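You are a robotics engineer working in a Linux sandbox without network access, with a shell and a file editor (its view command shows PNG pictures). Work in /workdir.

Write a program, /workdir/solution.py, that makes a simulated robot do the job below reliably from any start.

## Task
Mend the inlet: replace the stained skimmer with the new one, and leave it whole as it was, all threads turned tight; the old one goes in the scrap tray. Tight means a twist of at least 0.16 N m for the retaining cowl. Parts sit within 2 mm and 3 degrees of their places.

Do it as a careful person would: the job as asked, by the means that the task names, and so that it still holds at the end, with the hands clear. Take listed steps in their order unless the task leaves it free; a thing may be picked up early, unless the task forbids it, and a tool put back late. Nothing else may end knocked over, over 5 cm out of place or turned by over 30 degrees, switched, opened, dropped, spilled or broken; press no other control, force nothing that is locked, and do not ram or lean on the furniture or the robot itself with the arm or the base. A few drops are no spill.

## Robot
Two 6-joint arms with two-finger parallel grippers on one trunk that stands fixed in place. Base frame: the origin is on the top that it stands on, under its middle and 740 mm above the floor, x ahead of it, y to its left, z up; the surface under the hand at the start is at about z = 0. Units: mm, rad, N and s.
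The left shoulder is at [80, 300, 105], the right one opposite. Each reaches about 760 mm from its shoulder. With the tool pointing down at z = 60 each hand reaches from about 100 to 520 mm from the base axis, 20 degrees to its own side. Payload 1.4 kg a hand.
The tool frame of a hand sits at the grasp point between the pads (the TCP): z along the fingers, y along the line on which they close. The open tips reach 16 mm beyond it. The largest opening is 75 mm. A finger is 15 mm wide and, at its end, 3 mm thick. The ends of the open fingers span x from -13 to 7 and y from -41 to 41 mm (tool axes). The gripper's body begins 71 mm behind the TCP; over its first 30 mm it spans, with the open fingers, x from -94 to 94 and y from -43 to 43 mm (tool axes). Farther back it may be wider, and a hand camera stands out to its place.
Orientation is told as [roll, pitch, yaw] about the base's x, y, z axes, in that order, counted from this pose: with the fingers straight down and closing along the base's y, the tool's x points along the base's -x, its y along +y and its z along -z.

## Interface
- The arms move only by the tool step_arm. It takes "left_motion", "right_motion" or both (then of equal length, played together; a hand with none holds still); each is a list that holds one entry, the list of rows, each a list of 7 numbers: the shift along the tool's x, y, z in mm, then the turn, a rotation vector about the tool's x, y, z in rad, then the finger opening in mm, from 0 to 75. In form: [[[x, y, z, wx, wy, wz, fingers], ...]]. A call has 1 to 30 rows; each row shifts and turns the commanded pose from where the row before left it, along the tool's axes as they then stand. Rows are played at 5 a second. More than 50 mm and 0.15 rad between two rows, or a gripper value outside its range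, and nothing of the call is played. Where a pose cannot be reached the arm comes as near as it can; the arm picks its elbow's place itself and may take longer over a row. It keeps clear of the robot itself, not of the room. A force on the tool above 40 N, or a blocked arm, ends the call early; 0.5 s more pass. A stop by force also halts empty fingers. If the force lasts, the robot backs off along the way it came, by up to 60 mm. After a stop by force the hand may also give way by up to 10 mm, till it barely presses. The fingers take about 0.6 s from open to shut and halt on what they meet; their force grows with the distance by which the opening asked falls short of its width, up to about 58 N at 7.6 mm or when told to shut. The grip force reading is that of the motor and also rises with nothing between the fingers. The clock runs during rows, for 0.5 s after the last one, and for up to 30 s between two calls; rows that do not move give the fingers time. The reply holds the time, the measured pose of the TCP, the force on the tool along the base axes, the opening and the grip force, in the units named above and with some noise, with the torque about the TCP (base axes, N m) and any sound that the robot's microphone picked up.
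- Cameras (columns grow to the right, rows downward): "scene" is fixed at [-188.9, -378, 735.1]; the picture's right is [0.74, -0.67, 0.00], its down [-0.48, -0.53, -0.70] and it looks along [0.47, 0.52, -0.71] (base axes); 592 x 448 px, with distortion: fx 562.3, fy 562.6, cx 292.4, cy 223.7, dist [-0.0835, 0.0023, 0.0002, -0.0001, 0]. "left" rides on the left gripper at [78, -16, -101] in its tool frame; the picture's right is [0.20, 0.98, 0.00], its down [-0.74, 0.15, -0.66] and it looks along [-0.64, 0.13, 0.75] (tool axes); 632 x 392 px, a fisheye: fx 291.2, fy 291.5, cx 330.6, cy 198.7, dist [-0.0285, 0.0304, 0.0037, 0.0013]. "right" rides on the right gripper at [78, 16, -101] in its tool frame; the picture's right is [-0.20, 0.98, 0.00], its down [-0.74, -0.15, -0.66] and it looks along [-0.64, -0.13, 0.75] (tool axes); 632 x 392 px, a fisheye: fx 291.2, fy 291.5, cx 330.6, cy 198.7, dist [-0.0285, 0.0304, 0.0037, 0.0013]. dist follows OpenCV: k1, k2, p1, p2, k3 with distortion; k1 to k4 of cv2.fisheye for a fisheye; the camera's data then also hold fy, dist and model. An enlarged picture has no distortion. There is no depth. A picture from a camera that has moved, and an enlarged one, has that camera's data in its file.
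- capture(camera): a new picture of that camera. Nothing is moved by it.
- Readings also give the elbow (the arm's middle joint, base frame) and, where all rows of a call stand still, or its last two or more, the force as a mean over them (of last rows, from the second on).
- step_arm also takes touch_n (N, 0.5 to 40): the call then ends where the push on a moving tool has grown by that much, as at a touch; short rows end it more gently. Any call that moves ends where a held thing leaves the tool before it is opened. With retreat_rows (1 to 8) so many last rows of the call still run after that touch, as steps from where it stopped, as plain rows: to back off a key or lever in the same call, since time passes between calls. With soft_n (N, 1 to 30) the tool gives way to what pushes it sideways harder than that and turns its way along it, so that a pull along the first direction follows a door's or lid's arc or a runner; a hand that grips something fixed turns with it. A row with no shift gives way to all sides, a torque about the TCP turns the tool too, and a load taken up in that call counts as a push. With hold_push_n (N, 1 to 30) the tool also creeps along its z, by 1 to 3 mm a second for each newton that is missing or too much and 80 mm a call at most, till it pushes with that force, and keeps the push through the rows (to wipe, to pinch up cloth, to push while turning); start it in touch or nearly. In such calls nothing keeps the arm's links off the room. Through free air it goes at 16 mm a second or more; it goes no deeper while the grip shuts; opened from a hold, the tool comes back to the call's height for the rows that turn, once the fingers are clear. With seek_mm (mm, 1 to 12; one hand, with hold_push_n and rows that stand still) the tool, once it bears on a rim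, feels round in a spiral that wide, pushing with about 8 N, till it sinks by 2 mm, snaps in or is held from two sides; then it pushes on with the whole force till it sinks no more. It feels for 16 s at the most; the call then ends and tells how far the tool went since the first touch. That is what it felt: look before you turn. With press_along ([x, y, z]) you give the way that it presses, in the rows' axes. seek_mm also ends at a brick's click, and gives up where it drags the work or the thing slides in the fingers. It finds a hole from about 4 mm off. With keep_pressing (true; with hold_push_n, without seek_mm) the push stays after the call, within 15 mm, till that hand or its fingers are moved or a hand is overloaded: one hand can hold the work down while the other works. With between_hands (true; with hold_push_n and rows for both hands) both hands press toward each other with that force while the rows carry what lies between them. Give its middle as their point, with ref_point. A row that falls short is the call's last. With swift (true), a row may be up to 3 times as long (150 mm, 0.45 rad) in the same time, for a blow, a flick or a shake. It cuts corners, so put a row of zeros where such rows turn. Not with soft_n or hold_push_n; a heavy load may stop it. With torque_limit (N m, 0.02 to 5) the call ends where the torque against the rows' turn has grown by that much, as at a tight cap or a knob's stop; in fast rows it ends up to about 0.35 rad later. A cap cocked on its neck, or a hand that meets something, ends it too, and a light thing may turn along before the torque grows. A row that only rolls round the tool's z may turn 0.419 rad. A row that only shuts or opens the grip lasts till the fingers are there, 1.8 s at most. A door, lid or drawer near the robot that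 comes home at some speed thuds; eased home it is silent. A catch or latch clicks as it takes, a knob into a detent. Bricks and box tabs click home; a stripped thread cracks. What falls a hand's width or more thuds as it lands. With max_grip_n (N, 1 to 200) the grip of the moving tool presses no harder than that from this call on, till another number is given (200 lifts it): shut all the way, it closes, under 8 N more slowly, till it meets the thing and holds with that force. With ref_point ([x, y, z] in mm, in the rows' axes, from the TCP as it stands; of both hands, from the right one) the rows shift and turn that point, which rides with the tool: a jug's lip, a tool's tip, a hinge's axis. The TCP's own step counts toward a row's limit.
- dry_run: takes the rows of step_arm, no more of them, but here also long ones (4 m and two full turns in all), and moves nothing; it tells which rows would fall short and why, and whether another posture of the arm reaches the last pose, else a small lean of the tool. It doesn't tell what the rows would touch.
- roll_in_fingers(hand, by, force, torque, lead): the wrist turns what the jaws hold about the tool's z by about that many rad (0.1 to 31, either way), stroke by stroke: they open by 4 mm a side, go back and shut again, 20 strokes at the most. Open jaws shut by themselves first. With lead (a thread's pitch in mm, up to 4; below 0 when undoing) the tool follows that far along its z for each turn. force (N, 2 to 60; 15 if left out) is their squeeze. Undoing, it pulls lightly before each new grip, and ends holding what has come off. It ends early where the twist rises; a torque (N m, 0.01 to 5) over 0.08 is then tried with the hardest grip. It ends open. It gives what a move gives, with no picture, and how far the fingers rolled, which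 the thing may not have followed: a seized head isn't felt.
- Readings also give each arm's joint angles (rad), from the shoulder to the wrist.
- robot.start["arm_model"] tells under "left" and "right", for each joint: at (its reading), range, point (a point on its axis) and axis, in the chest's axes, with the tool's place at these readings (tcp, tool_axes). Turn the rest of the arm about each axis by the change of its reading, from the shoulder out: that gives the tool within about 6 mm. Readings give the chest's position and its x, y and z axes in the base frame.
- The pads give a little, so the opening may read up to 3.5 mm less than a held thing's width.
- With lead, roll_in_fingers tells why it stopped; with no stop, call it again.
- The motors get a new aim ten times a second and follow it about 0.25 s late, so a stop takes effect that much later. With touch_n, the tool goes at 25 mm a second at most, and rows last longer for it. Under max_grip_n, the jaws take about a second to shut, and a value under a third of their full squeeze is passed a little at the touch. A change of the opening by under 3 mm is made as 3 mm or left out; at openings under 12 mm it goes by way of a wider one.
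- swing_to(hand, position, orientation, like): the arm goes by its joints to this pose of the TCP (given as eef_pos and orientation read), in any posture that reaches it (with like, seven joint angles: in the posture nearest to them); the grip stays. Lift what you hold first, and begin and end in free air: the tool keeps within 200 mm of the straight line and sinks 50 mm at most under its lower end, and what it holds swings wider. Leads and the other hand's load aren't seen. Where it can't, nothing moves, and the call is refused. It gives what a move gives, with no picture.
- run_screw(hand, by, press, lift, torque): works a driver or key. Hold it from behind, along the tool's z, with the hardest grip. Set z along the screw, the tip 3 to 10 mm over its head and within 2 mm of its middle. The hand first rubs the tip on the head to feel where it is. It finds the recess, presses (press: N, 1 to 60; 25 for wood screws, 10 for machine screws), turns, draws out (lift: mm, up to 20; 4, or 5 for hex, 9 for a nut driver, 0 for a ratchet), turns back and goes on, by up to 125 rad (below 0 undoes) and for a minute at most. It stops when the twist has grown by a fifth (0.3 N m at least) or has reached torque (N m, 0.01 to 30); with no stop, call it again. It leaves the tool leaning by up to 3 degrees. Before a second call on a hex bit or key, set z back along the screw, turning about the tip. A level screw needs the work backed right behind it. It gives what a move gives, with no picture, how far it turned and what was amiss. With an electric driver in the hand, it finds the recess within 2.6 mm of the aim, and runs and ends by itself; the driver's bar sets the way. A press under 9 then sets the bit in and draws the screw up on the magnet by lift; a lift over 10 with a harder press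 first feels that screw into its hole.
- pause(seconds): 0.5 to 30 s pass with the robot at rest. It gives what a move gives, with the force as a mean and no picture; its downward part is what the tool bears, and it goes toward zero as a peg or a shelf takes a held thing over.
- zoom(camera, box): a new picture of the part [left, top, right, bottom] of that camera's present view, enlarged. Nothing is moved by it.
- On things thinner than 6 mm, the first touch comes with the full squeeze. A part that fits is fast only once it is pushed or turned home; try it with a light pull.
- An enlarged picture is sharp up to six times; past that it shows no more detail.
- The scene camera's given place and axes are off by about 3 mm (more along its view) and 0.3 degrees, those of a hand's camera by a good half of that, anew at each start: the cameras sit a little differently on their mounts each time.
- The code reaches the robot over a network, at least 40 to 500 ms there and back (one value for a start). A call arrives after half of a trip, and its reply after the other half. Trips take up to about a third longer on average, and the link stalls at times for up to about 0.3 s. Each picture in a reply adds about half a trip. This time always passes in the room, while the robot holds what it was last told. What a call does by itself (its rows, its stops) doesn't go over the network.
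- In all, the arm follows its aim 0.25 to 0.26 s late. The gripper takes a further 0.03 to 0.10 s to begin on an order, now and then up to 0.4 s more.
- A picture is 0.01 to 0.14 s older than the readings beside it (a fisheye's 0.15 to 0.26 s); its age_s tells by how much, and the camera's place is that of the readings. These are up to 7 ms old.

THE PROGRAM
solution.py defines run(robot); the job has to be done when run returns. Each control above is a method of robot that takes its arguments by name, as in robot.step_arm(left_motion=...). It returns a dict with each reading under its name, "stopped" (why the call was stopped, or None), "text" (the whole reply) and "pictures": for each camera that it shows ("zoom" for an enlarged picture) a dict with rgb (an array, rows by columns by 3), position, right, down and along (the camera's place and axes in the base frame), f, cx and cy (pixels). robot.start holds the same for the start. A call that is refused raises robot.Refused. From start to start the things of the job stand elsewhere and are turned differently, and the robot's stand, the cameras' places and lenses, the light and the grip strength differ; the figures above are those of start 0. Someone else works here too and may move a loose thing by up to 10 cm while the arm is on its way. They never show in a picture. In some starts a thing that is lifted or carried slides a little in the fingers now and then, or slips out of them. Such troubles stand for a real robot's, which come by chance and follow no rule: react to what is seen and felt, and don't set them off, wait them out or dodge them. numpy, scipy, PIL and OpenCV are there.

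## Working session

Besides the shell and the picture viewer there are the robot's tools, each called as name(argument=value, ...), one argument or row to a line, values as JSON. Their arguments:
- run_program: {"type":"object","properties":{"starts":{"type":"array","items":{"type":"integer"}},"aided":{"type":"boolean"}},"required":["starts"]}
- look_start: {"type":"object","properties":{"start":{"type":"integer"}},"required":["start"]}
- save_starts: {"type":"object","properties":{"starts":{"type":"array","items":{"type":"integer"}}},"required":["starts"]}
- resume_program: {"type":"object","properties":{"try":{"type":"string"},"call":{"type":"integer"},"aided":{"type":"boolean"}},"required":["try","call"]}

Start 0 reads:
clock: 0.0
left_eef_pos: [398.6, 297.5, 131.3]
left_orientation: [-0.003, -0.004, 0.002]
left_force: [0.1, -0.2, -0.3]
left_torque: [0.03, 0.0, -0.01]
left_width: 75.0
left_grip_force: 0.0
left_joint angles: [0.005, 0.435, 0.0, 1.267, 1.436, 1.567, 0.005]
left_elbow: [191.0, 298.8, 343.8]
right_eef_pos: [397.7, -298.1, 131.1]
right_orientation: [0.002, 0.002, -0.003]
right_force: [0.9, 0.3, -0.5]
right_torque: [0.01, 0.0, -0.01]
right_width: 75.0
right_grip_force: 0.0
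right_joint angles: [0.003, 0.435, 0.0, 1.271, 1.438, 1.569, 0.007]
right_elbow: [191.1, -299.9, 345.1]
chest position: [-0.1, -0.2, 104.9]
chest axes: [[1.0, 0.0, 0.0], [0.0, 1.0, 0.0], [0.0, 0.0, 1.0]]
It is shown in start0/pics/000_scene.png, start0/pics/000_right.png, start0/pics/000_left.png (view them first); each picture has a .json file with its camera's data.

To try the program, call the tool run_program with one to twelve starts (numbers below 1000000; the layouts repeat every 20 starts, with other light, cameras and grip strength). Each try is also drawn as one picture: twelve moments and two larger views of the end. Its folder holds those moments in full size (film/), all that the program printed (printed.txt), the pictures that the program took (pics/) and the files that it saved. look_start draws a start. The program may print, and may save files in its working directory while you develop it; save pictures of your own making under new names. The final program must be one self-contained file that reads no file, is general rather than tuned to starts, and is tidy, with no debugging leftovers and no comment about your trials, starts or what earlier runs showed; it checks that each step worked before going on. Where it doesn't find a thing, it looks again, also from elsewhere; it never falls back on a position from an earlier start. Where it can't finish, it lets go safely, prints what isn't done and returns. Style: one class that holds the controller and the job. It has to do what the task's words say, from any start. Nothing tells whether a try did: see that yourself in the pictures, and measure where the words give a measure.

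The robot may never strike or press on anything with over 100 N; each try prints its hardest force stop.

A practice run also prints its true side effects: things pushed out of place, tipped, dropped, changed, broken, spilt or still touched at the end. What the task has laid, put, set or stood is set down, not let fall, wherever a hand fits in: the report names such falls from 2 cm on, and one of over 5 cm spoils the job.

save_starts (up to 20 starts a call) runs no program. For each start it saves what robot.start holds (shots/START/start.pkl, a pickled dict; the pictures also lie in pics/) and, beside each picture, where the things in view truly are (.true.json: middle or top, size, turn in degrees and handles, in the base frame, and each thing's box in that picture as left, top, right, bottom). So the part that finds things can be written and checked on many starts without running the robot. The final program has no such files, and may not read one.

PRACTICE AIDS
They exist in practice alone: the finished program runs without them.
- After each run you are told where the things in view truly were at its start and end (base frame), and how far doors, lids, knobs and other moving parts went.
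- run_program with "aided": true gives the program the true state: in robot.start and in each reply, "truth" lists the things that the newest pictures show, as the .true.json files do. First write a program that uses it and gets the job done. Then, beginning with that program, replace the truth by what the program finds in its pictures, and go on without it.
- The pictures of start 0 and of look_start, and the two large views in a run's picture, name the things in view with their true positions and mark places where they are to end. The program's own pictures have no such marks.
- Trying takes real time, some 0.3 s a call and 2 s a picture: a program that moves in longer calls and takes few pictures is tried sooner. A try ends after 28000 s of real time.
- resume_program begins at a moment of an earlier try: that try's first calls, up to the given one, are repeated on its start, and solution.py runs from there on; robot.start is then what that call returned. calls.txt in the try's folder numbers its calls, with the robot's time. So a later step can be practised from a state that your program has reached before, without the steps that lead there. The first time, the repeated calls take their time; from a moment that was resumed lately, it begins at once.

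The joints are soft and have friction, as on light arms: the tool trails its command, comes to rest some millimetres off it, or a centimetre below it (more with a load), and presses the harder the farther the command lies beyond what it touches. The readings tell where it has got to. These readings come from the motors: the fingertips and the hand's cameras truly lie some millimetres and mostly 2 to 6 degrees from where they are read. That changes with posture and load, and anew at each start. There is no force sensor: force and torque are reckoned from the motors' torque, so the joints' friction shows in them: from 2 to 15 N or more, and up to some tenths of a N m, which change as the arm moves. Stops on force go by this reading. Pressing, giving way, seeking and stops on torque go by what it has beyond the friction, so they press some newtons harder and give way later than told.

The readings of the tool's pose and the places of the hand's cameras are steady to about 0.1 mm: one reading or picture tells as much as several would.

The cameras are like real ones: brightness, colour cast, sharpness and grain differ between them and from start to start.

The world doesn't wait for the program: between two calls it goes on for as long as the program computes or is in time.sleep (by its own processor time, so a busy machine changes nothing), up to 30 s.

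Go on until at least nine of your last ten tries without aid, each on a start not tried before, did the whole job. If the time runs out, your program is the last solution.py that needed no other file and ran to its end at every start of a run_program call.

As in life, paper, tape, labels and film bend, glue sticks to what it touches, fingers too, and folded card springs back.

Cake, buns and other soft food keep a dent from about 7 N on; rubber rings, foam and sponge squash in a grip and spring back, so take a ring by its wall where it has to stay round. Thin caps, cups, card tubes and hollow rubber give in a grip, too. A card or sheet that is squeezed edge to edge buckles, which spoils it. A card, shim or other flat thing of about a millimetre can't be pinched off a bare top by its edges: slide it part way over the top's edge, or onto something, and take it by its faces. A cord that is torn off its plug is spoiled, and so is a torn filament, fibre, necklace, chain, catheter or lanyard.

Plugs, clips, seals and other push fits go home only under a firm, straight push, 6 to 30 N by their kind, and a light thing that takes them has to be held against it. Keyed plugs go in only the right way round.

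```bash
cd /workdir; ls -laR . | head -50; nproc; free -g; python3 -V; pip list 2>/dev/null | head -60
```

```text
.:
total 16
drwxr-xr-x  4 agent agent 4096 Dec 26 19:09 .
drwxr-xr-x 22 root  root  4096 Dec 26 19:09 ..
drwxr-xr-x  2 agent agent 4096 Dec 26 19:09 pics
drwxr-xr-x  3 agent agent 4096 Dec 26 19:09 start0

./pics:
total 8
drwxr-xr-x 2 agent agent 4096 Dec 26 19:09 .
drwxr-xr-x 4 agent agent 4096 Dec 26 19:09 ..

./start0:
total 12
drwxr-xr-x 3 agent agent 4096 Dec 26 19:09 .
drwxr-xr-x 4 agent agent 4096 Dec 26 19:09 ..
drwxr-xr-x 2 agent agent 4096 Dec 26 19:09 pics

./start0/pics:
total 1076
drwxr-xr-x 2 agent agent   4096 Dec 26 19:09 .
drwxr-xr-x 3 agent agent   4096 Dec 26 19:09 ..
-rw-r--r-- 1 agent agent    272 Jan  1  1970 000_left.json
-rw-r--r-- 1 agent agent 366476 Jan  1  1970 000_left.png
-rw-r--r-- 1 agent agent    272 Jan  1  1970 000_right.json
-rw-r--r-- 1 agent agent 316517 Jan  1  1970 000_right.png
-rw-r--r-- 1 agent agent    276 Jan  1  1970 000_scene.json
-rw-r--r-- 1 agent agent 391988 Jan  1  1970 000_scene.png
2
               total        used        free      shared  buff/cache   available
Mem:               3           0           3           0           0           3
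Swap:              0           0           0
Python 3.13.15
```

View /workdir/start0/pics/000_scene.png

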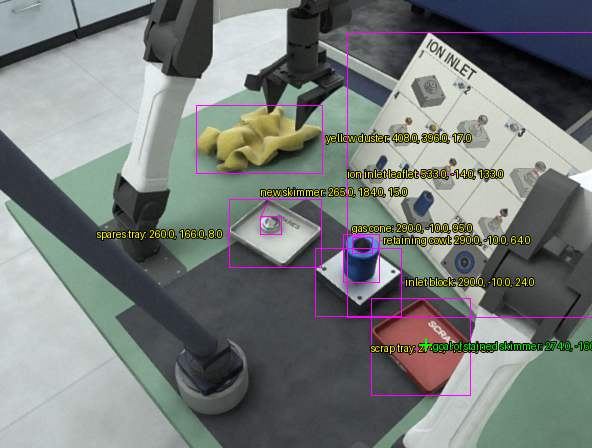

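View /workdir/start0/pics/000_right.png

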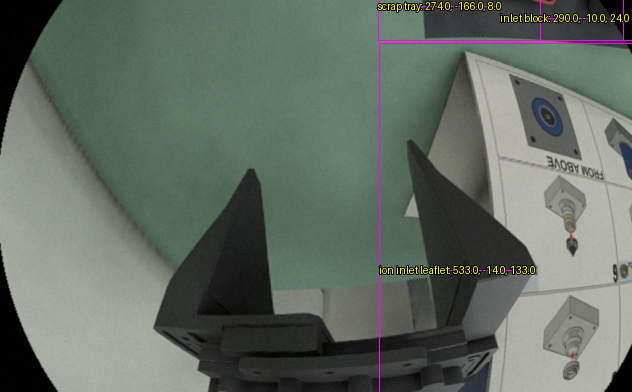

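View /workdir/start0/pics/000_left.png

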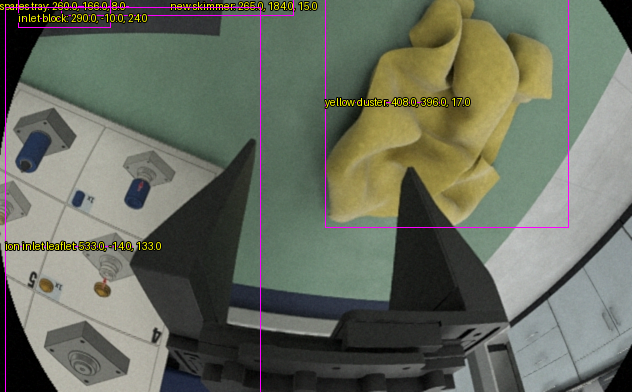

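save_starts(
  starts=[0,1,2,3,4,5,6,7,8,9,10,11,12,13,14,15,16,17,18,19],
)

```text
shots/0: start.pkl, pics/000_scene.true.json, pics/000_right.true.json, pics/000_left.true.json
shots/1: start.pkl, pics/000_scene.true.json, pics/000_right.true.json, pics/000_left.true.json
shots/2: start.pkl, pics/000_scene.true.json, pics/000_right.true.json, pics/000_left.true.json
shots/3: start.pkl, pics/000_scene.true.json, pics/000_right.true.json, pics/000_left.true.json
shots/4: start.pkl, pics/000_scene.true.json, pics/000_right.true.json, pics/000_left.true.json
shots/5: start.pkl, pics/000_scene.true.json, pics/000_right.true.json, pics/000_left.true.json
shots/6: start.pkl, pics/000_scene.true.json, pics/000_right.true.json, pics/000_left.true.json
shots/7: start.pkl, pics/000_scene.true.json, pics/000_right.true.json, pics/000_left.true.json
shots/8: start.pkl, pics/000_scene.true.json, pics/000_right.true.json, pics/000_left.true.json
shots/9: start.pkl, pics/000_scene.true.json, pics/000_right.true.json, pics/000_left.true.json
shots/10: start.pkl, pics/000_scene.true.json, pics/000_right.true.json, pics/000_left.true.json
shots/11: start.pkl, pics/000_scene.true.json, pics/000_right.true.json, pics/000_left.true.json
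shots/12: start.pkl, pics/000_scene.true.json, pics/000_right.true.json, pics/000_left.true.json
shots/13: start.pkl, pics/000_scene.true.json, pics/000_right.true.json, pics/000_left.true.json
shots/14: start.pkl, pics/000_scene.true.json, pics/000_right.true.json, pics/000_left.true.json
shots/15: start.pkl, pics/000_scene.true.json, pics/000_right.true.json, pics/000_left.true.json
shots/16: start.pkl, pics/000_scene.true.json, pics/000_right.true.json, pics/000_left.true.json
shots/17: start.pkl, pics/000_scene.true.json, pics/000_right.true.json, pics/000_left.true.json
shots/18: start.pkl, pics/000_scene.true.json, pics/000_right.true.json, pics/000_left.true.json
shots/19: start.pkl, pics/000_scene.true.json, pics/000_right.true.json, pics/000_left.true.json
```

```bash
cd /workdir; cat start0/pics/*.json; python3 -c "
import numpy, scipy, cv2, PIL
print(numpy.__version__, scipy.__version__, cv2.__version__, PIL.__version__)"; python3 -c "import matplotlib; print(matplotlib.__version__)"; ls -R shots | head -30
```

```text
{"position": [320.5, 282.4, 231.5], "right": [-0.2046, 0.9789, -0.0043], "down": [0.7362, 0.1567, 0.6584], "along": [0.6451, 0.1316, -0.7526], "f": 291.2, "cx": 330.6, "cy": 198.7, "fy": 291.5, "dist": [-0.0285, 0.0304, 0.0037, 0.0013], "model": "fisheye", "age_s": 0.203}{"position": [320.5, -281.3, 232.8], "right": [0.2053, 0.9786, 0.0014], "down": [0.739, -0.1559, 0.6554], "along": [0.6416, -0.1336, -0.7552], "f": 291.2, "cx": 330.6, "cy": 198.7, "fy": 291.5, "dist": [-0.0285, 0.0304, 0.0037, 0.0013], "model": "fisheye", "age_s": 0.193}{"position": [-188.9, -378.0, 735.1], "right": [0.7423, -0.6701, 0.0], "down": [-0.4754, -0.5266, -0.7048], "along": [0.4723, 0.5231, -0.7094], "f": 562.3, "cx": 292.4, "cy": 223.7, "fy": 562.6, "dist": [-0.0835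, 0.0023, 0.0002, -0.0001, 0], "model": "radial", "age_s": 0.053}2.3.5 1.16.1 4.12.0 12.3.0
shots:
0
1
10
11
12
13
14
15
16
17
18
19
2
3
4
5
6
7
8
9

shots/0:
pics
start.pkl

shots/0/pics:
000_left.json
000_left.png
000_left.true.jsonTraceback (most recent call last):
  File "<string>", line 1, in <module>
    import matplotlib; print(matplotlib.__version__)
    ^^^^^^^^^^^^^^^^^
ModuleNotFoundError: No module named 'matplotlib'
```

```bash
cd /workdir; cat shots/0/pics/000_scene.true.json; echo; python3 -c "
import pickle, numpy as np
d=pickle.load(open('shots/0/start.pkl','rb'))
for k,v in d.items():
    if k=='pictures':
        for c,p in v.items(): print(c,{a:(b if a!='rgb' else b.shape) for a,b in p.items()})
    else: print(k,repr(v))
"
python3 - <<'E'
import json,pickle
for s in range(20):
    t=json.load(open(f'/workdir/shots/{s}/pics/000_scene.true.json'))
    d=pickle.load(open(f'/workdir/shots/{s}/start.pkl','rb'))
    print(s, d['pictures']['scene']['position'], d['left_eef_pos'], d['right_eef_pos'], d.get('chest position'))
    for x in (t if isinstance(t,list) else t.get('things',t)):
        print('   ',x)
    if s>3: break
E
```

```text
{"time_s": 0.0, "things": [{"name": "new skimmer", "centre": [265.0, 184.0, 15.0], "size": [38.0, 38.0, 22.0], "yaw": -12.0, "tilt": 0, "foot_top_z": [4.0, 26.0], "box": [260, 216, 281, 234]}, {"name": "gas cone", "centre": [290.0, -10.0, 95.0], "size": [38.0, 38.0, 29.0], "yaw": -90.0, "tilt": 0, "foot_top_z": [80.0, 109.0], "box": [352, 237, 372, 253]}, {"name": "retaining cowl", "centre": [290.0, -10.0, 64.0], "size": [54.0, 54.0, 57.0], "yaw": -90.0, "tilt": 0, "foot_top_z": [36.0, 93.0], "box": [343, 234, 379, 282]}, {"name": "scrap tray", "top": [274.0, -166.0, 4.0], "size": [120.0, 100.0], "yaw": -98.0}, {"name":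 "yellow duster", "centre": [408.0, 396.0, 17.0], "corners": [[303.0, 356.0, 17.0], [534.0, 325.0, 10.0], [492.0, 492.0, 6.0], [299.0, 466.0, 16.0]], "top_z": 55.0, "own_corners": [[301.0, 466.0, 1.0], [304.0, 364.0, 1.0], [497.0, 387.0, 1.0], [448.0, 505.0, 1.0]], "lies_open": 0.33, "box": [196, 105, 322, 173]}, {"name": "scrap tray", "centre": [274.0, -166.0, 8.0], "size": [130.0, 110.0, 16.0], "yaw": -98.0, "tilt": 0, "foot_top_z": [0.0, 16.0], "box": [371, 298, 470, 395]}, {"name": "spares tray", "centre": [260.0, 166.0, 8.0], "size": [130.0, 110.0, 16.0], "yaw": -81.0, "tilt": 0, "foot_top_z": [0.0, 16.0], "box": [229, 199, 321, 267]}, {"name": "ion inlet leaflet", "centre": [533.0, -14.0, 133.0], "size": [420.0, 193.0, 265.0], "yaw": -107.0, "tilt": 0, "foot_top_z": [0.0, 265.0], "box": [347, 32, 598, 317]}, {"name": "inlet block", "centre": [290.0, -10.0, 24.0], "size": [100.0, 100.0, 48.0], "yaw": -90.0, "tilt": 0, "foot_top_z": [0.0, 48.0], "box": [315, 248, 401, 316]}]}
stopped None
text 'clock: 0.0\nleft_eef_pos: [398.6, 297.5, 131.3]\nleft_orientation: [-0.003, -0.004, 0.002]\nleft_force: [0.1, -0.2, -0.3]\nleft_torque: [0.03, 0.0, -0.01]\nleft_width: 75.0\nleft_grip_force: 0.0\nleft_joint angles: [0.005, 0.435, 0.0, 1.267, 1.436, 1.567, 0.005]\nleft_elbow: [191.0, 298.8, 343.8]\nright_eef_pos: [397.7, -298.1, 131.1]\nright_orientation: [0.002, 0.002, -0.003]\nright_force: [0.9, 0.3, -0.5]\nright_torque: [0.01, 0.0, -0.01]\nright_width: 75.0\nright_grip_force: 0.0\nright_joint angles: [0.003, 0.435, 0.0, 1.271, 1.438, 1.569, 0.007]\nright_elbow: [191.1, -299.9, 345.1]\nchest position: [-0.1, -0.2, 104.9]\nchest axes: [[1.0, 0.0, 0.0], [0.0, 1.0, 0.0], [0.0, 0.0, 1.0]]'
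clock 0.0
left_eef_pos [398.6, 297.5, 131.3]
left_orientation [-0.003, -0.004, 0.002]
left_force [0.1, -0.2, -0.3]
left_torque [0.03, 0.0, -0.01]
left_width 75.0
left_grip_force 0.0
left_joint angles [0.005, 0.435, 0.0, 1.267, 1.436, 1.567, 0.005]
left_elbow [191.0, 298.8, 343.8]
right_eef_pos [397.7, -298.1, 131.1]
right_orientation [0.002, 0.002, -0.003]
right_force [0.9, 0.3, -0.5]
right_torque [0.01, 0.0, -0.01]
right_width 75.0
right_grip_force 0.0
right_joint angles [0.003, 0.435, 0.0, 1.271, 1.438, 1.569, 0.007]
right_elbow [191.1, -299.9, 345.1]
chest position [-0.1, -0.2, 104.9]
chest axes [[1.0, 0.0, 0.0], [0.0, 1.0, 0.0], [0.0, 0.0, 1.0]]
scene {'position': array([-188.9, -378. ,  735.1]), 'right': array([ 0.7423, -0.6701,  0.    ]), 'down': array([-0.4754, -0.5266, -0.7048]), 'along': array([ 0.4723,  0.5231, -0.7094]), 'f': 562.3, 'cx': 292.4, 'cy': 223.7, 'fy': 562.6, 'dist': array([-0.0835,  0.0023,  0.0002, -0.0001,  0.    ]), 'model': 'radial', 'age_s': 0.053, 'rgb': (448, 592, 3)}
right {'position': array([ 320.5, -281.3,  232.8]), 'right': array([0.2053, 0.9786, 0.0014]), 'down': array([ 0.739 , -0.1559,  0.6554]), 'along': array([ 0.6416, -0.1336, -0.7552]), 'f': 291.2, 'cx': 330.6, 'cy': 198.7, 'fy': 291.5, 'dist': array([-0.0285,  0.0304,  0.0037,  0.0013]), 'model': 'fisheye', 'age_s': 0.193, 'rgb': (392, 632, 3)}
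left {'position': array([320.5, 282.4, 231.5]), 'right': array([-0.2046,  0.9789, -0.0043]), 'down': array([0.7362, 0.1567, 0.6584]), 'along': array([ 0.6451,  0.1316, -0.7526]), 'f': 291.2, 'cx': 330.6, 'cy': 198.7, 'fy': 291.5, 'dist': array([-0.0285,  0.0304,  0.0037,  0.0013]), 'model': 'fisheye', 'age_s': 0.203, 'rgb': (392, 632, 3)}
arm_model {'left': {'at': [0.00489, 0.43511, 0.0, 1.26781, 1.43571, 1.56713, 0.00593], 'range': [[-2.58309, 3.01942], [-1.53589, 2.05949], [0.0, 0.0], [0.03491, 3.05433], [-1.53589, 1.53589], [0.03491, 3.10669], [-2.05949, 2.05949]], 'point': [[60.0, 300.0, -40.9], [80.0, 299.9, 0.0], [80.0, 299.9, 0.0], [191.3, 299.3, 239.4], [442.0, 298.1, 266.6], [481.8, 298.0, 192.7], [442.4, 298.0, 157.3]], 'axis': [[0.0, 0.0, -1.0], [0.0048, 1.0, 0.0], [0.0, 0.0, 0.0], [0.0048, 1.0, 0.0], [0.0048, 1.0, 0.0], [1.0, -0.0048, 0.0029], [-0.0029, 0.0036, 1.0]], 'slides': [False, False, False, False, False, False, False], 'tcp': [398.7, 297.5, 26.2], 'tool_axes': [[-1.0, -0.0011, -0.0029], [-0.0011, 1.0, -0.0036], [0.0029, -0.0036, -1.0]]}, 'right': {'at': [0.00314, 0.43424, 0.0, 1.27077, 1.43798, 1.5687, 0.00628], 'range': [[-2.58309, 3.01942], [-1.53589, 2.05949], [0.0, 0.0], [0.03491, 3.05433], [-1.53589, 1.53589], [0.03491, 3.10669], [-2.05949, 2.05949]], 'point': [[60.0, -300.0, -40.9], [80.0, -299.9, 0.0], [80.0, -299.9, 0.0], [191.1, -299.6, 239.5], [441.9, -298.8, 266.2], [481.3, -298.7, 192.1], [441.8, -298.7, 156.9]], 'axis': [[0.0, 0.0, 1.0], [-0.0032, 1.0, 0.0], [0.0, 0.0, 0.0], [-0.0032, 1.0, 0.0], [-0.0032, 1.0, 0.0], [-1.0, -0.0032, 0.0015], [-0.0015, 0.002, -1.0]], 'slides': [False, False, False, False, False, False, False], 'tcp': [397.6, -298.3, 26.0], 'tool_axes': [[-1.0, 0.0032, 0.0015], [0.0032, 1.0, 0.002], [-0.0015, 0.002, -1.0]]}}
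0 [-188.9 -378.   735.1] [398.6, 297.5, 131.3] [397.7, -298.1, 131.1] [-0.1, -0.2, 104.9]
    {'name': 'new skimmer', 'centre': [265.0, 184.0, 15.0], 'size': [38.0, 38.0, 22.0], 'yaw': -12.0, 'tilt': 0, 'foot_top_z': [4.0, 26.0], 'box': [260, 216, 281, 234]}
    {'name': 'gas cone', 'centre': [290.0, -10.0, 95.0], 'size': [38.0, 38.0, 29.0], 'yaw': -90.0, 'tilt': 0, 'foot_top_z': [80.0, 109.0], 'box': [352, 237, 372, 253]}
    {'name': 'retaining cowl', 'centre': [290.0, -10.0, 64.0], 'size': [54.0, 54.0, 57.0], 'yaw': -90.0, 'tilt': 0, 'foot_top_z': [36.0, 93.0], 'box': [343, 234, 379, 282]}
    {'name': 'scrap tray', 'top': [274.0, -166.0, 4.0], 'size': [120.0, 100.0], 'yaw': -98.0}
    {'name': 'yellow duster', 'centre': [408.0, 396.0, 17.0], 'corners': [[303.0, 356.0, 17.0], [534.0, 325.0, 10.0], [492.0, 492.0, 6.0], [299.0, 466.0, 16.0]], 'top_z': 55.0, 'own_corners': [[301.0, 466.0, 1.0], [304.0, 364.0, 1.0], [497.0, 387.0, 1.0], [448.0, 505.0, 1.0]], 'lies_open': 0.33, 'box': [196, 105, 322, 173]}
    {'name': 'scrap tray', 'centre': [274.0, -166.0, 8.0], 'size': [130.0, 110.0, 16.0], 'yaw': -98.0, 'tilt': 0, 'foot_top_z': [0.0, 16.0], 'box': [371, 298, 470, 395]}
    {'name': 'spares tray', 'centre': [260.0, 166.0, 8.0], 'size': [130.0, 110.0, 16.0], 'yaw': -81.0, 'tilt': 0, 'foot_top_z': [0.0, 16.0], 'box': [229, 199, 321, 267]}
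    {'name': 'ion inlet leaflet', 'centre': [533.0, -14.0, 133.0], 'size': [420.0, 193.0, 265.0], 'yaw': -107.0, 'tilt': 0, 'foot_top_z': [0.0, 265.0], 'box': [347, 32, 598, 317]}
    {'name': 'inlet block', 'centre': [290.0, -10.0, 24.0], 'size': [100.0, 100.0, 48.0], 'yaw': -90.0, 'tilt': 0, 'foot_top_z': [0.0, 48.0], 'box': [315, 248, 401, 316]}
1 [-240.4  501.5  647.7] [398.4, 297.7, 131.6] [398.3, -298.0, 130.9] [0.0, 0.0, 105.1]
    {'name': 'new skimmer', 'centre': [249.0, 165.0, 15.0], 'size': [38.0, 38.0, 22.0], 'yaw': 153.0, 'tilt': 0, 'foot_top_z': [4.0, 26.0], 'box': [215, 342, 239, 364]}
    {'name': 'gas cone', 'centre': [290.0, -10.0, 95.0], 'size': [38.0, 38.0, 29.0], 'yaw': -90.0, 'tilt': 0, 'foot_top_z': [80.0, 109.0], 'box': [280, 241, 298, 255]}
    {'name': 'retaining cowl', 'centre': [290.0, -10.0, 64.0], 'size': [54.0, 54.0, 57.0], 'yaw': -90.0, 'tilt': 0, 'foot_top_z': [36.0, 93.0], 'box': [273, 241, 305, 286]}
    {'name': 'scrap tray', 'top': [304.0, -200.0, 4.0], 'size': [120.0, 100.0], 'yaw': -113.0}
    {'name': 'yellow duster', 'centre': [408.0, 396.0, 17.0], 'corners': [[303.0, 356.0, 17.0], [534.0, 325.0, 10.0], [492.0, 492.0, 6.0], [299.0, 466.0, 16.0]], 'top_z': 55.0, 'own_corners': [[301.0, 466.0, 1.0], [304.0, 364.0, 1.0], [497.0, 387.0, 1.0], [448.0, 505.0, 1.0]], 'lies_open': 0.33, 'box': [-13, 308, 98, 456]}
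    {'name': 'scrap tray', 'centre': [304.0, -200.0, 8.0], 'size': [130.0, 110.0, 16.0], 'yaw': -113.0, 'tilt': 0, 'foot_top_z': [0.0, 16.0], 'box': [313, 216, 395, 265]}
    {'name': 'spares tray', 'centre': [260.0, 198.0, 8.0], 'size': [130.0, 110.0, 16.0], 'yaw': -77.0, 'tilt': 0, 'foot_top_z': [0.0, 16.0], 'box': [150, 319, 258, 388]}
    {'name': 'ion inlet leaflet', 'centre': [542.0, -98.0, 133.0], 'size': [420.0, 193.0, 265.0], 'yaw': -76.0, 'tilt': 0, 'foot_top_z': [0.0, 265.0], 'box': [147, 62, 323, 286]}
    {'name': 'inlet block', 'centre': [290.0, -10.0, 24.0], 'size': [100.0, 100.0, 48.0], 'yaw': -90.0, 'tilt': 0, 'foot_top_z': [0.0, 48.0], 'box': [249, 263, 329, 318]}
2 [ -35.7 -438.8  801.5] [398.5, 297.9, 131.5] [397.2, -298.0, 130.8] [0.0, -0.1, 104.8]
    {'name': 'new skimmer', 'centre': [275.0, 227.0, 15.0], 'size': [38.0, 38.0, 22.0], 'yaw': -120.0, 'tilt': 0, 'foot_top_z': [4.0, 26.0], 'box': [242, 168, 259, 184]}
    {'name': 'gas cone', 'centre': [290.0, -10.0, 95.0], 'size': [38.0, 38.0, 29.0], 'yaw': -90.0, 'tilt': 0, 'foot_top_z': [80.0, 109.0], 'box': [310, 216, 327, 230]}
    {'name': 'retaining cowl', 'centre': [290.0, -10.0, 64.0], 'size': [54.0, 54.0, 57.0], 'yaw': -90.0, 'tilt': 0, 'foot_top_z': [36.0, 93.0], 'box': [304, 212, 333, 252]}
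    {'name': 'scrap tray', 'top': [260.0, -213.0, 4.0], 'size': [120.0, 100.0], 'yaw': -113.0}
    {'name': 'yellow duster', 'centre': [408.0, 396.0, 17.0], 'corners': [[303.0, 356.0, 17.0], [534.0, 325.0, 10.0], [492.0, 492.0, 6.0], [299.0, 466.0, 16.0]], 'top_z': 55.0, 'own_corners': [[301.0, 466.0, 1.0], [304.0, 364.0, 1.0], [497.0, 387.0, 1.0], [448.0, 505.0, 1.0]], 'lies_open': 0.33, 'box': [211, 79, 322, 138]}
    {'name': 'scrap tray', 'centre': [260.0, -213.0, 8.0], 'size': [130.0, 110.0, 16.0], 'yaw': -113.0, 'tilt': 0, 'foot_top_z': [0.0, 16.0], 'box': [330, 304, 410, 375]}
    {'name': 'spares tray', 'centre': [274.0, 188.0, 8.0], 'size': [130.0, 110.0, 16.0], 'yaw': -111.0, 'tilt': 0, 'foot_top_z': [0.0, 16.0], 'box': [229, 161, 289, 217]}
    {'name': 'ion inlet leaflet', 'centre': [507.0, -18.0, 133.0], 'size': [420.0, 193.0, 265.0], 'yaw': -79.0, 'tilt': 0, 'foot_top_z': [0.0, 265.0], 'box': [301, 44, 557, 269]}
    {'name': 'inlet block', 'centre': [290.0, -10.0, 24.0], 'size': [100.0, 100.0, 48.0], 'yaw': -90.0, 'tilt': 0, 'foot_top_z': [0.0, 48.0], 'box': [282, 225, 354, 281]}
3 [-264.3  459.9  670. ] [398.3, 297.8, 134.7] [388.1, -219.6, 131.0] [-0.2, -0.1, 105.0]
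    {'name': 'new skimmer', 'centre': [242.0, 199.0, 15.0], 'size': [38.0, 38.0, 22.0], 'yaw': 100.0, 'tilt': 0, 'foot_top_z': [4.0, 26.0], 'box': [193, 343, 213, 366]}
    {'name': 'gas cone', 'centre': [290.0, -10.0, 95.0], 'size': [38.0, 38.0, 29.0], 'yaw': -90.0, 'tilt': 0, 'foot_top_z': [80.0, 109.0], 'box': [276, 230, 295, 245]}
    {'name': 'retaining cowl', 'centre': [290.0, -10.0, 64.0], 'size': [54.0, 54.0, 57.0], 'yaw': -90.0, 'tilt': 0, 'foot_top_z': [36.0, 93.0], 'box': [269, 230, 302, 275]}
    {'name': 'scrap tray', 'top': [271.0, -170.0, 4.0], 'size': [120.0, 100.0], 'yaw': -67.0}
    {'name': 'yellow duster', 'centre': [408.0, 396.0, 17.0], 'corners': [[303.0, 356.0, 17.0], [534.0, 325.0, 10.0], [492.0, 492.0, 6.0], [299.0, 466.0, 16.0]], 'top_z': 55.0, 'own_corners': [[301.0, 466.0, 1.0], [304.0, 364.0, 1.0], [497.0, 387.0, 1.0], [448.0, 505.0, 1.0]], 'lies_open': 0.33, 'box': [-14, 287, 88, 433]}
    {'name': 'ion inlet leaflet', 'centre': [480.0, -74.0, 133.0], 'size': [420.0, 193.0, 265.0], 'yaw': -89.0, 'tilt': 0, 'foot_top_z': [0.0, 265.0], 'box': [129, 69, 355, 289]}
    {'name': 'scrap tray', 'centre': [271.0, -170.0, 8.0], 'size': [130.0, 110.0, 16.0], 'yaw': -67.0, 'tilt': 0, 'foot_top_z': [0.0, 16.0], 'box': [317, 216, 395, 275]}
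    {'name': 'spares tray', 'centre': [245.0, 180.0, 8.0], 'size': [130.0, 110.0, 16.0], 'yaw': -82.0, 'tilt': 0, 'foot_top_z': [0.0, 16.0], 'box': [186, 305, 264, 383]}
    {'name': 'inlet block', 'centre': [290.0, -10.0, 24.0], 'size': [100.0, 100.0, 48.0], 'yaw': -90.0, 'tilt': 0, 'foot_top_z': [0.0, 48.0], 'box': [245, 251, 326, 307]}
4 [-58.2 350.7 831.8] [398.3, 298.0, 131.2] [398.1, -297.9, 131.1] [-0.1, 0.0, 105.0]
    {'name': 'new skimmer', 'centre': [255.0, 168.0, 15.0], 'size': [38.0, 38.0, 22.0], 'yaw': 124.0, 'tilt': 0, 'foot_top_z': [4.0, 26.0], 'box': [202, 344, 228, 370]}
    {'name': 'gas cone', 'centre': [290.0, -10.0, 95.0], 'size': [38.0, 38.0, 29.0], 'yaw': -90.0, 'tilt': 0, 'foot_top_z': [80.0, 109.0], 'box': [263, 235, 283, 251]}
    {'name': 'retaining cowl', 'centre': [290.0, -10.0, 64.0], 'size': [54.0, 54.0, 57.0], 'yaw': -90.0, 'tilt': 0, 'foot_top_z': [36.0, 93.0], 'box': [256, 229, 291, 275]}
    {'name': 'scrap tray', 'top': [331.0, -199.0, 4.0], 'size': [120.0, 100.0], 'yaw': -111.0}
    {'name': 'yellow duster', 'centre': [408.0, 396.0, 17.0], 'corners': [[303.0, 356.0, 17.0], [534.0, 325.0, 10.0], [492.0, 492.0, 6.0], [299.0, 466.0, 16.0]], 'top_z': 55.0, 'own_corners': [[301.0, 466.0, 1.0], [304.0, 364.0, 1.0], [497.0, 387.0, 1.0], [448.0, 505.0, 1.0]], 'lies_open': 0.33, 'box': [-13, 335, 100, 457]}
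    {'name': 'scrap tray', 'centre': [331.0, -199.0, 8.0], 'size': [130.0, 110.0, 16.0], 'yaw': -111.0, 'tilt': 0, 'foot_top_z': [0.0, 16.0], 'box': [283, 160, 369, 227]}
    {'name': 'spares tray', 'centre': [280.0, 154.0, 8.0], 'size': [130.0, 110.0, 16.0], 'yaw': -88.0, 'tilt': 0, 'foot_top_z': [0.0, 16.0], 'box': [172, 294, 262, 393]}
    {'name': 'ion inlet leaflet', 'centre': [548.0, 65.0, 133.0], 'size': [420.0, 193.0, 265.0], 'yaw': -81.0, 'tilt': 0, 'foot_top_z': [0.0, 265.0], 'box': [0, 28, 251, 331]}
    {'name': 'inlet block', 'centre': [290.0, -10.0, 24.0], 'size': [100.0, 100.0, 48.0], 'yaw': -90.0, 'tilt': 0, 'foot_top_z': [0.0, 48.0], 'box': [233, 243, 316, 308]}
```

```bash
cd /workdir; python3 - <<'E'
import json,pickle, numpy as np
from PIL import Image
ims=[]
for s in range(20):
    t=json.load(open(f'/workdir/shots/{s}/pics/000_scene.true.json'))
    d=pickle.load(open(f'/workdir/shots/{s}/start.pkl','rb'))
    print(s, d['pictures']['scene']['position'], d['pictures']['scene']['f'], d['left_eef_pos'], d['right_eef_pos'], d['pictures']['left']['f'], d['pictures']['right']['f'])
    print('    ', '; '.join(f"{x['name'][:8]} {x['centre']} {x.get('yaw')} {x.get('size') if x['name'] in('retaining cowl','new skimmer','gas cone') else ''}" for x in t['things'] if 'centre' in x and x['name'] not in('yellow duster',)))
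    ims.append(d['pictures']['scene']['rgb'])
for k in range(0,20,6):
    g=ims[k:k+6]
    while len(g)<6: g.append(np.zeros_like(ims[0]))
    Image.fromarray(np.vstack([np.hstack(g[:3]),np.hstack(g[3:])])).save(f'pics/scenes{k}.png')
E
```

```text
0 [-188.9 -378.   735.1] 562.3 [398.6, 297.5, 131.3] [397.7, -298.1, 131.1] 291.2 291.2
     new skim [265.0, 184.0, 15.0] -12.0 [38.0, 38.0, 22.0]; gas cone [290.0, -10.0, 95.0] -90.0 [38.0, 38.0, 29.0]; retainin [290.0, -10.0, 64.0] -90.0 [54.0, 54.0, 57.0]; scrap tr [274.0, -166.0, 8.0] -98.0 ; spares t [260.0, 166.0, 8.0] -81.0 ; ion inle [533.0, -14.0, 133.0] -107.0 ; inlet bl [290.0, -10.0, 24.0] -90.0 
1 [-240.4  501.5  647.7] 551.0 [398.4, 297.7, 131.6] [398.3, -298.0, 130.9] 291.2 291.2
     new skim [249.0, 165.0, 15.0] 153.0 [38.0, 38.0, 22.0]; gas cone [290.0, -10.0, 95.0] -90.0 [38.0, 38.0, 29.0]; retainin [290.0, -10.0, 64.0] -90.0 [54.0, 54.0, 57.0]; scrap tr [304.0, -200.0, 8.0] -113.0 ; spares t [260.0, 198.0, 8.0] -77.0 ; ion inle [542.0, -98.0, 133.0] -76.0 ; inlet bl [290.0, -10.0, 24.0] -90.0 
2 [ -35.7 -438.8  801.5] 489.5 [398.5, 297.9, 131.5] [397.2, -298.0, 130.8] 291.2 291.2
     new skim [275.0, 227.0, 15.0] -120.0 [38.0, 38.0, 22.0]; gas cone [290.0, -10.0, 95.0] -90.0 [38.0, 38.0, 29.0]; retainin [290.0, -10.0, 64.0] -90.0 [54.0, 54.0, 57.0]; scrap tr [260.0, -213.0, 8.0] -113.0 ; spares t [274.0, 188.0, 8.0] -111.0 ; ion inle [507.0, -18.0, 133.0] -79.0 ; inlet bl [290.0, -10.0, 24.0] -90.0 
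3 [-264.3  459.9  670. ] 556.6 [398.3, 297.8, 134.7] [388.1, -219.6, 131.0] 291.2 291.2
     new skim [242.0, 199.0, 15.0] 100.0 [38.0, 38.0, 22.0]; gas cone [290.0, -10.0, 95.0] -90.0 [38.0, 38.0, 29.0]; retainin [290.0, -10.0, 64.0] -90.0 [54.0, 54.0, 57.0]; ion inle [480.0, -74.0, 133.0] -89.0 ; scrap tr [271.0, -170.0, 8.0] -67.0 ; spares t [245.0, 180.0, 8.0] -82.0 ; inlet bl [290.0, -10.0, 24.0] -90.0 
4 [-58.2 350.7 831.8] 562.3 [398.3, 298.0, 131.2] [398.1, -297.9, 131.1] 291.2 291.2
     new skim [255.0, 168.0, 15.0] 124.0 [38.0, 38.0, 22.0]; gas cone [290.0, -10.0, 95.0] -90.0 [38.0, 38.0, 29.0]; retainin [290.0, -10.0, 64.0] -90.0 [54.0, 54.0, 57.0]; scrap tr [331.0, -199.0, 8.0] -111.0 ; spares t [280.0, 154.0, 8.0] -88.0 ; ion inle [548.0, 65.0, 133.0] -81.0 ; inlet bl [290.0, -10.0, 24.0] -90.0 
5 [  8.   19.8 979.6] 546.6 [398.2, 297.9, 133.5] [398.8, -297.9, 131.0] 291.2 291.2
     new skim [223.0, 166.0, 15.0] 133.0 [38.0, 38.0, 22.0]; gas cone [240.0, -10.0, 95.0] -90.0 [38.0, 38.0, 29.0]; retainin [240.0, -10.0, 64.0] -90.0 [54.0, 54.0, 57.0]; scrap tr [228.0, -205.0, 8.0] -74.0 ; spares t [237.0, 190.0, 8.0] -78.0 ; ion inle [501.0, 20.0, 133.0] -84.0 ; inlet bl [240.0, -10.0, 24.0] -90.0 
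6 [  6.8 -89.  927.3] 507.5 [398.0, 297.3, 134.1] [399.3, -297.7, 130.3] 291.2 291.2
     new skim [273.0, 264.0, 15.0] -59.0 [38.0, 38.0, 22.0]; gas cone [290.0, 90.0, 95.0] -90.0 [38.0, 38.0, 29.0]; retainin [290.0, 90.0, 64.0] -90.0 [54.0, 54.0, 57.0]; spares t [288.0, 282.0, 8.0] -116.0 ; scrap tr [263.0, -126.0, 8.0] -56.0 ; ion inle [548.0, 92.0, 133.0] -75.0 ; inlet bl [290.0, 90.0, 24.0] -90.0 
7 [-134.4  277.2  837.2] 562.3 [399.6, 297.4, 116.4] [396.9, -298.3, 131.5] 291.2 291.2
     new skim [246.0, 123.0, 15.0] -180.0 [38.0, 38.0, 22.0]; gas cone [290.0, -10.0, 95.0] -90.0 [38.0, 38.0, 29.0]; retainin [290.0, -10.0, 64.0] -90.0 [54.0, 54.0, 57.0]; scrap tr [305.0, -195.0, 8.0] -98.0 ; spares t [237.0, 165.0, 8.0] -70.0 ; ion inle [543.0, -39.0, 133.0] -80.0 ; inlet bl [290.0, -10.0, 24.0] -90.0 
8 [-191.6  -85.4 1271.8] 562.3 [398.9, 298.1, 123.4] [398.3, -297.6, 130.8] 291.2 291.2
     new skim [287.0, 160.0, 15.0] -33.0 [38.0, 38.0, 22.0]; gas cone [290.0, -10.0, 95.0] -90.0 [38.0, 38.0, 29.0]; retainin [290.0, -10.0, 64.0] -90.0 [54.0, 54.0, 57.0]; scrap tr [269.0, -187.0, 8.0] -105.0 ; spares t [255.0, 196.0, 8.0] -76.0 ; ion inle [492.0, 53.0, 133.0] -90.0 ; inlet bl [290.0, -10.0, 24.0] -90.0 
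9 [-211.7  369.   789.2] 562.3 [398.2, 297.8, 135.0] [398.0, -298.1, 130.6] 291.2 291.2
     new skim [237.0, 140.0, 15.0] 24.0 [38.0, 38.0, 22.0]; gas cone [290.0, -10.0, 95.0] -90.0 [38.0, 38.0, 29.0]; retainin [290.0, -10.0, 64.0] -90.0 [54.0, 54.0, 57.0]; scrap tr [310.0, -172.0, 8.0] -72.0 ; spares t [262.0, 150.0, 8.0] -116.0 ; ion inle [500.0, -59.0, 133.0] -89.0 ; inlet bl [290.0, -10.0, 24.0] -90.0 
10 [-96.4 415.5 778.1] 562.3 [398.6, 297.7, 126.3] [396.8, -298.3, 129.8] 291.2 291.2
     new skim [278.0, 168.0, 15.0] -74.0 [38.0, 38.0, 22.0]; gas cone [290.0, -10.0, 95.0] -90.0 [38.0, 38.0, 29.0]; retainin [290.0, -10.0, 64.0] -90.0 [54.0, 54.0, 57.0]; scrap tr [279.0, -174.0, 8.0] -54.0 ; spares t [285.0, 153.0, 8.0] -87.0 ; ion inle [542.0, -79.0, 133.0] -90.0 ; inlet bl [290.0, -10.0, 24.0] -90.0 
11 [-184.6 -389.6  771. ] 562.3 [398.1, 297.8, 135.2] [398.1, -298.4, 130.9] 291.2 291.2
     new skim [266.0, 146.0, 15.0] -1.0 [38.0, 38.0, 22.0]; gas cone [290.0, -10.0, 95.0] -90.0 [38.0, 38.0, 29.0]; retainin [290.0, -10.0, 64.0] -90.0 [54.0, 54.0, 57.0]; scrap tr [251.0, -214.0, 8.0] -91.0 ; spares t [255.0, 167.0, 8.0] -74.0 ; ion inle [494.0, -12.0, 133.0] -100.0 ; inlet bl [290.0, -10.0, 24.0] -90.0 
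12 [ -51.5 -423.   844.8] 555.2 [308.7, 297.6, 130.6] [398.4, -298.1, 130.8] 291.2 291.2
     new skim [283.0, 171.0, 15.0] 65.0 [38.0, 38.0, 22.0]; gas cone [290.0, 40.0, 95.0] -90.0 [38.0, 38.0, 29.0]; retainin [290.0, 40.0, 64.0] -90.0 [54.0, 54.0, 57.0]; spares t [261.0, 195.0, 8.0] -118.0 ; scrap tr [230.0, -141.0, 8.0] -125.0 ; inlet bl [290.0, 40.0, 24.0] -90.0 ; ion inle [488.0, 53.0, 133.0] -86.0 
13 [-719.3 1060.6  932.3] 562.3 [387.1, 219.9, 147.5] [398.8, -298.4, 130.7] 291.2 291.2
     new skim [220.0, 289.0, 15.0] 95.0 [38.0, 38.0, 22.0]; gas cone [240.0, 40.0, 95.0] -90.0 [38.0, 38.0, 29.0]; retainin [240.0, 40.0, 64.0] -90.0 [54.0, 54.0, 57.0]; ion inle [482.0, 60.0, 133.0] -89.0 ; spares t [208.0, 255.0, 8.0] -98.0 ; inlet bl [240.0, 40.0, 24.0] -90.0 ; scrap tr [246.0, -101.0, 8.0] -98.0 
14 [-103.1 -321.1  836.8] 562.3 [399.0, 297.9, 120.4] [306.2, -297.8, 130.3] 291.2 291.2
     new skim [258.0, 157.0, 15.0] -95.0 [38.0, 38.0, 22.0]; gas cone [290.0, -10.0, 95.0] -90.0 [38.0, 38.0, 29.0]; retainin [290.0, -10.0, 64.0] -90.0 [54.0, 54.0, 57.0]; scrap tr [280.0, -193.0, 8.0] -98.0 ; spares t [258.0, 157.0, 8.0] -95.0 ; inlet bl [290.0, -10.0, 24.0] -90.0 ; ion inle [515.0, -55.0, 133.0] -103.0 
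15 [-977.6 1245.7 1341.4] 562.3 [397.2, 297.7, 124.6] [399.3, -298.3, 130.6] 291.2 291.2
     new skim [239.0, 143.0, 15.0] -105.0 [38.0, 38.0, 22.0]; gas cone [290.0, -10.0, 95.0] -90.0 [38.0, 38.0, 29.0]; retainin [290.0, -10.0, 64.0] -90.0 [54.0, 54.0, 57.0]; scrap tr [284.0, -156.0, 8.0] -99.0 ; spares t [246.0, 169.0, 8.0] -94.0 ; ion inle [489.0, 21.0, 133.0] -85.0 ; inlet bl [290.0, -10.0, 24.0] -90.0 
16 [-87.6 319.9 835.4] 544.0 [396.6, 297.5, 130.9] [400.0, -297.8, 130.4] 291.2 291.2
     new skim [260.0, 216.0, 15.0] 175.0 [38.0, 38.0, 22.0]; gas cone [290.0, -10.0, 95.0] -90.0 [38.0, 38.0, 29.0]; retainin [290.0, -10.0, 64.0] -90.0 [54.0, 54.0, 57.0]; scrap tr [310.0, -151.0, 8.0] -99.0 ; spares t [266.0, 179.0, 8.0] -57.0 ; ion inle [546.0, 67.0, 133.0] -82.0 ; inlet bl [290.0, -10.0, 24.0] -90.0 
17 [-104.5  -38.3  940.5] 562.3 [397.1, 298.1, 136.2] [397.4, -298.1, 131.1] 291.2 291.2
     new skim [301.0, 250.0, 15.0] 26.0 [38.0, 38.0, 22.0]; gas cone [290.0, 90.0, 95.0] -90.0 [38.0, 38.0, 29.0]; retainin [290.0, 90.0, 64.0] -90.0 [54.0, 54.0, 57.0]; spares t [293.0, 272.0, 8.0] -89.0 ; inlet bl [290.0, 90.0, 24.0] -90.0 ; scrap tr [251.0, -82.0, 8.0] -74.0 ; ion inle [488.0, -7.0, 133.0] -87.0 
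18 [-373.9  842.8  772.7] 562.3 [400.0, 297.6, 111.1] [398.4, -297.9, 130.8] 291.2 291.2
     new skim [343.0, 176.0, 15.0] 178.0 [38.0, 38.0, 22.0]; gas cone [290.0, -10.0, 95.0] -90.0 [38.0, 38.0, 29.0]; retainin [290.0, -10.0, 64.0] -90.0 [54.0, 54.0, 57.0]; spares t [328.0, 196.0, 8.0] -113.0 ; ion inle [487.0, -128.0, 133.0] -87.0 ; scrap tr [244.0, -170.0, 8.0] -117.0 ; inlet bl [290.0, -10.0, 24.0] -90.0 
19 [-94.3 484.5 758. ] 559.6 [396.9, 297.6, 131.1] [305.7, -297.7, 130.8] 291.2 291.2
     new skim [255.0, 152.0, 15.0] -25.0 [38.0, 38.0, 22.0]; gas cone [290.0, -10.0, 95.0] -90.0 [38.0, 38.0, 29.0]; retainin [290.0, -10.0, 64.0] -90.0 [54.0, 54.0, 57.0]; scrap tr [237.0, -157.0, 8.0] -115.0 ; spares t [274.0, 133.0, 8.0] -99.0 ; ion inle [500.0, -107.0, 133.0] -99.0 ; inlet bl [290.0, -10.0, 24.0] -90.0 
```

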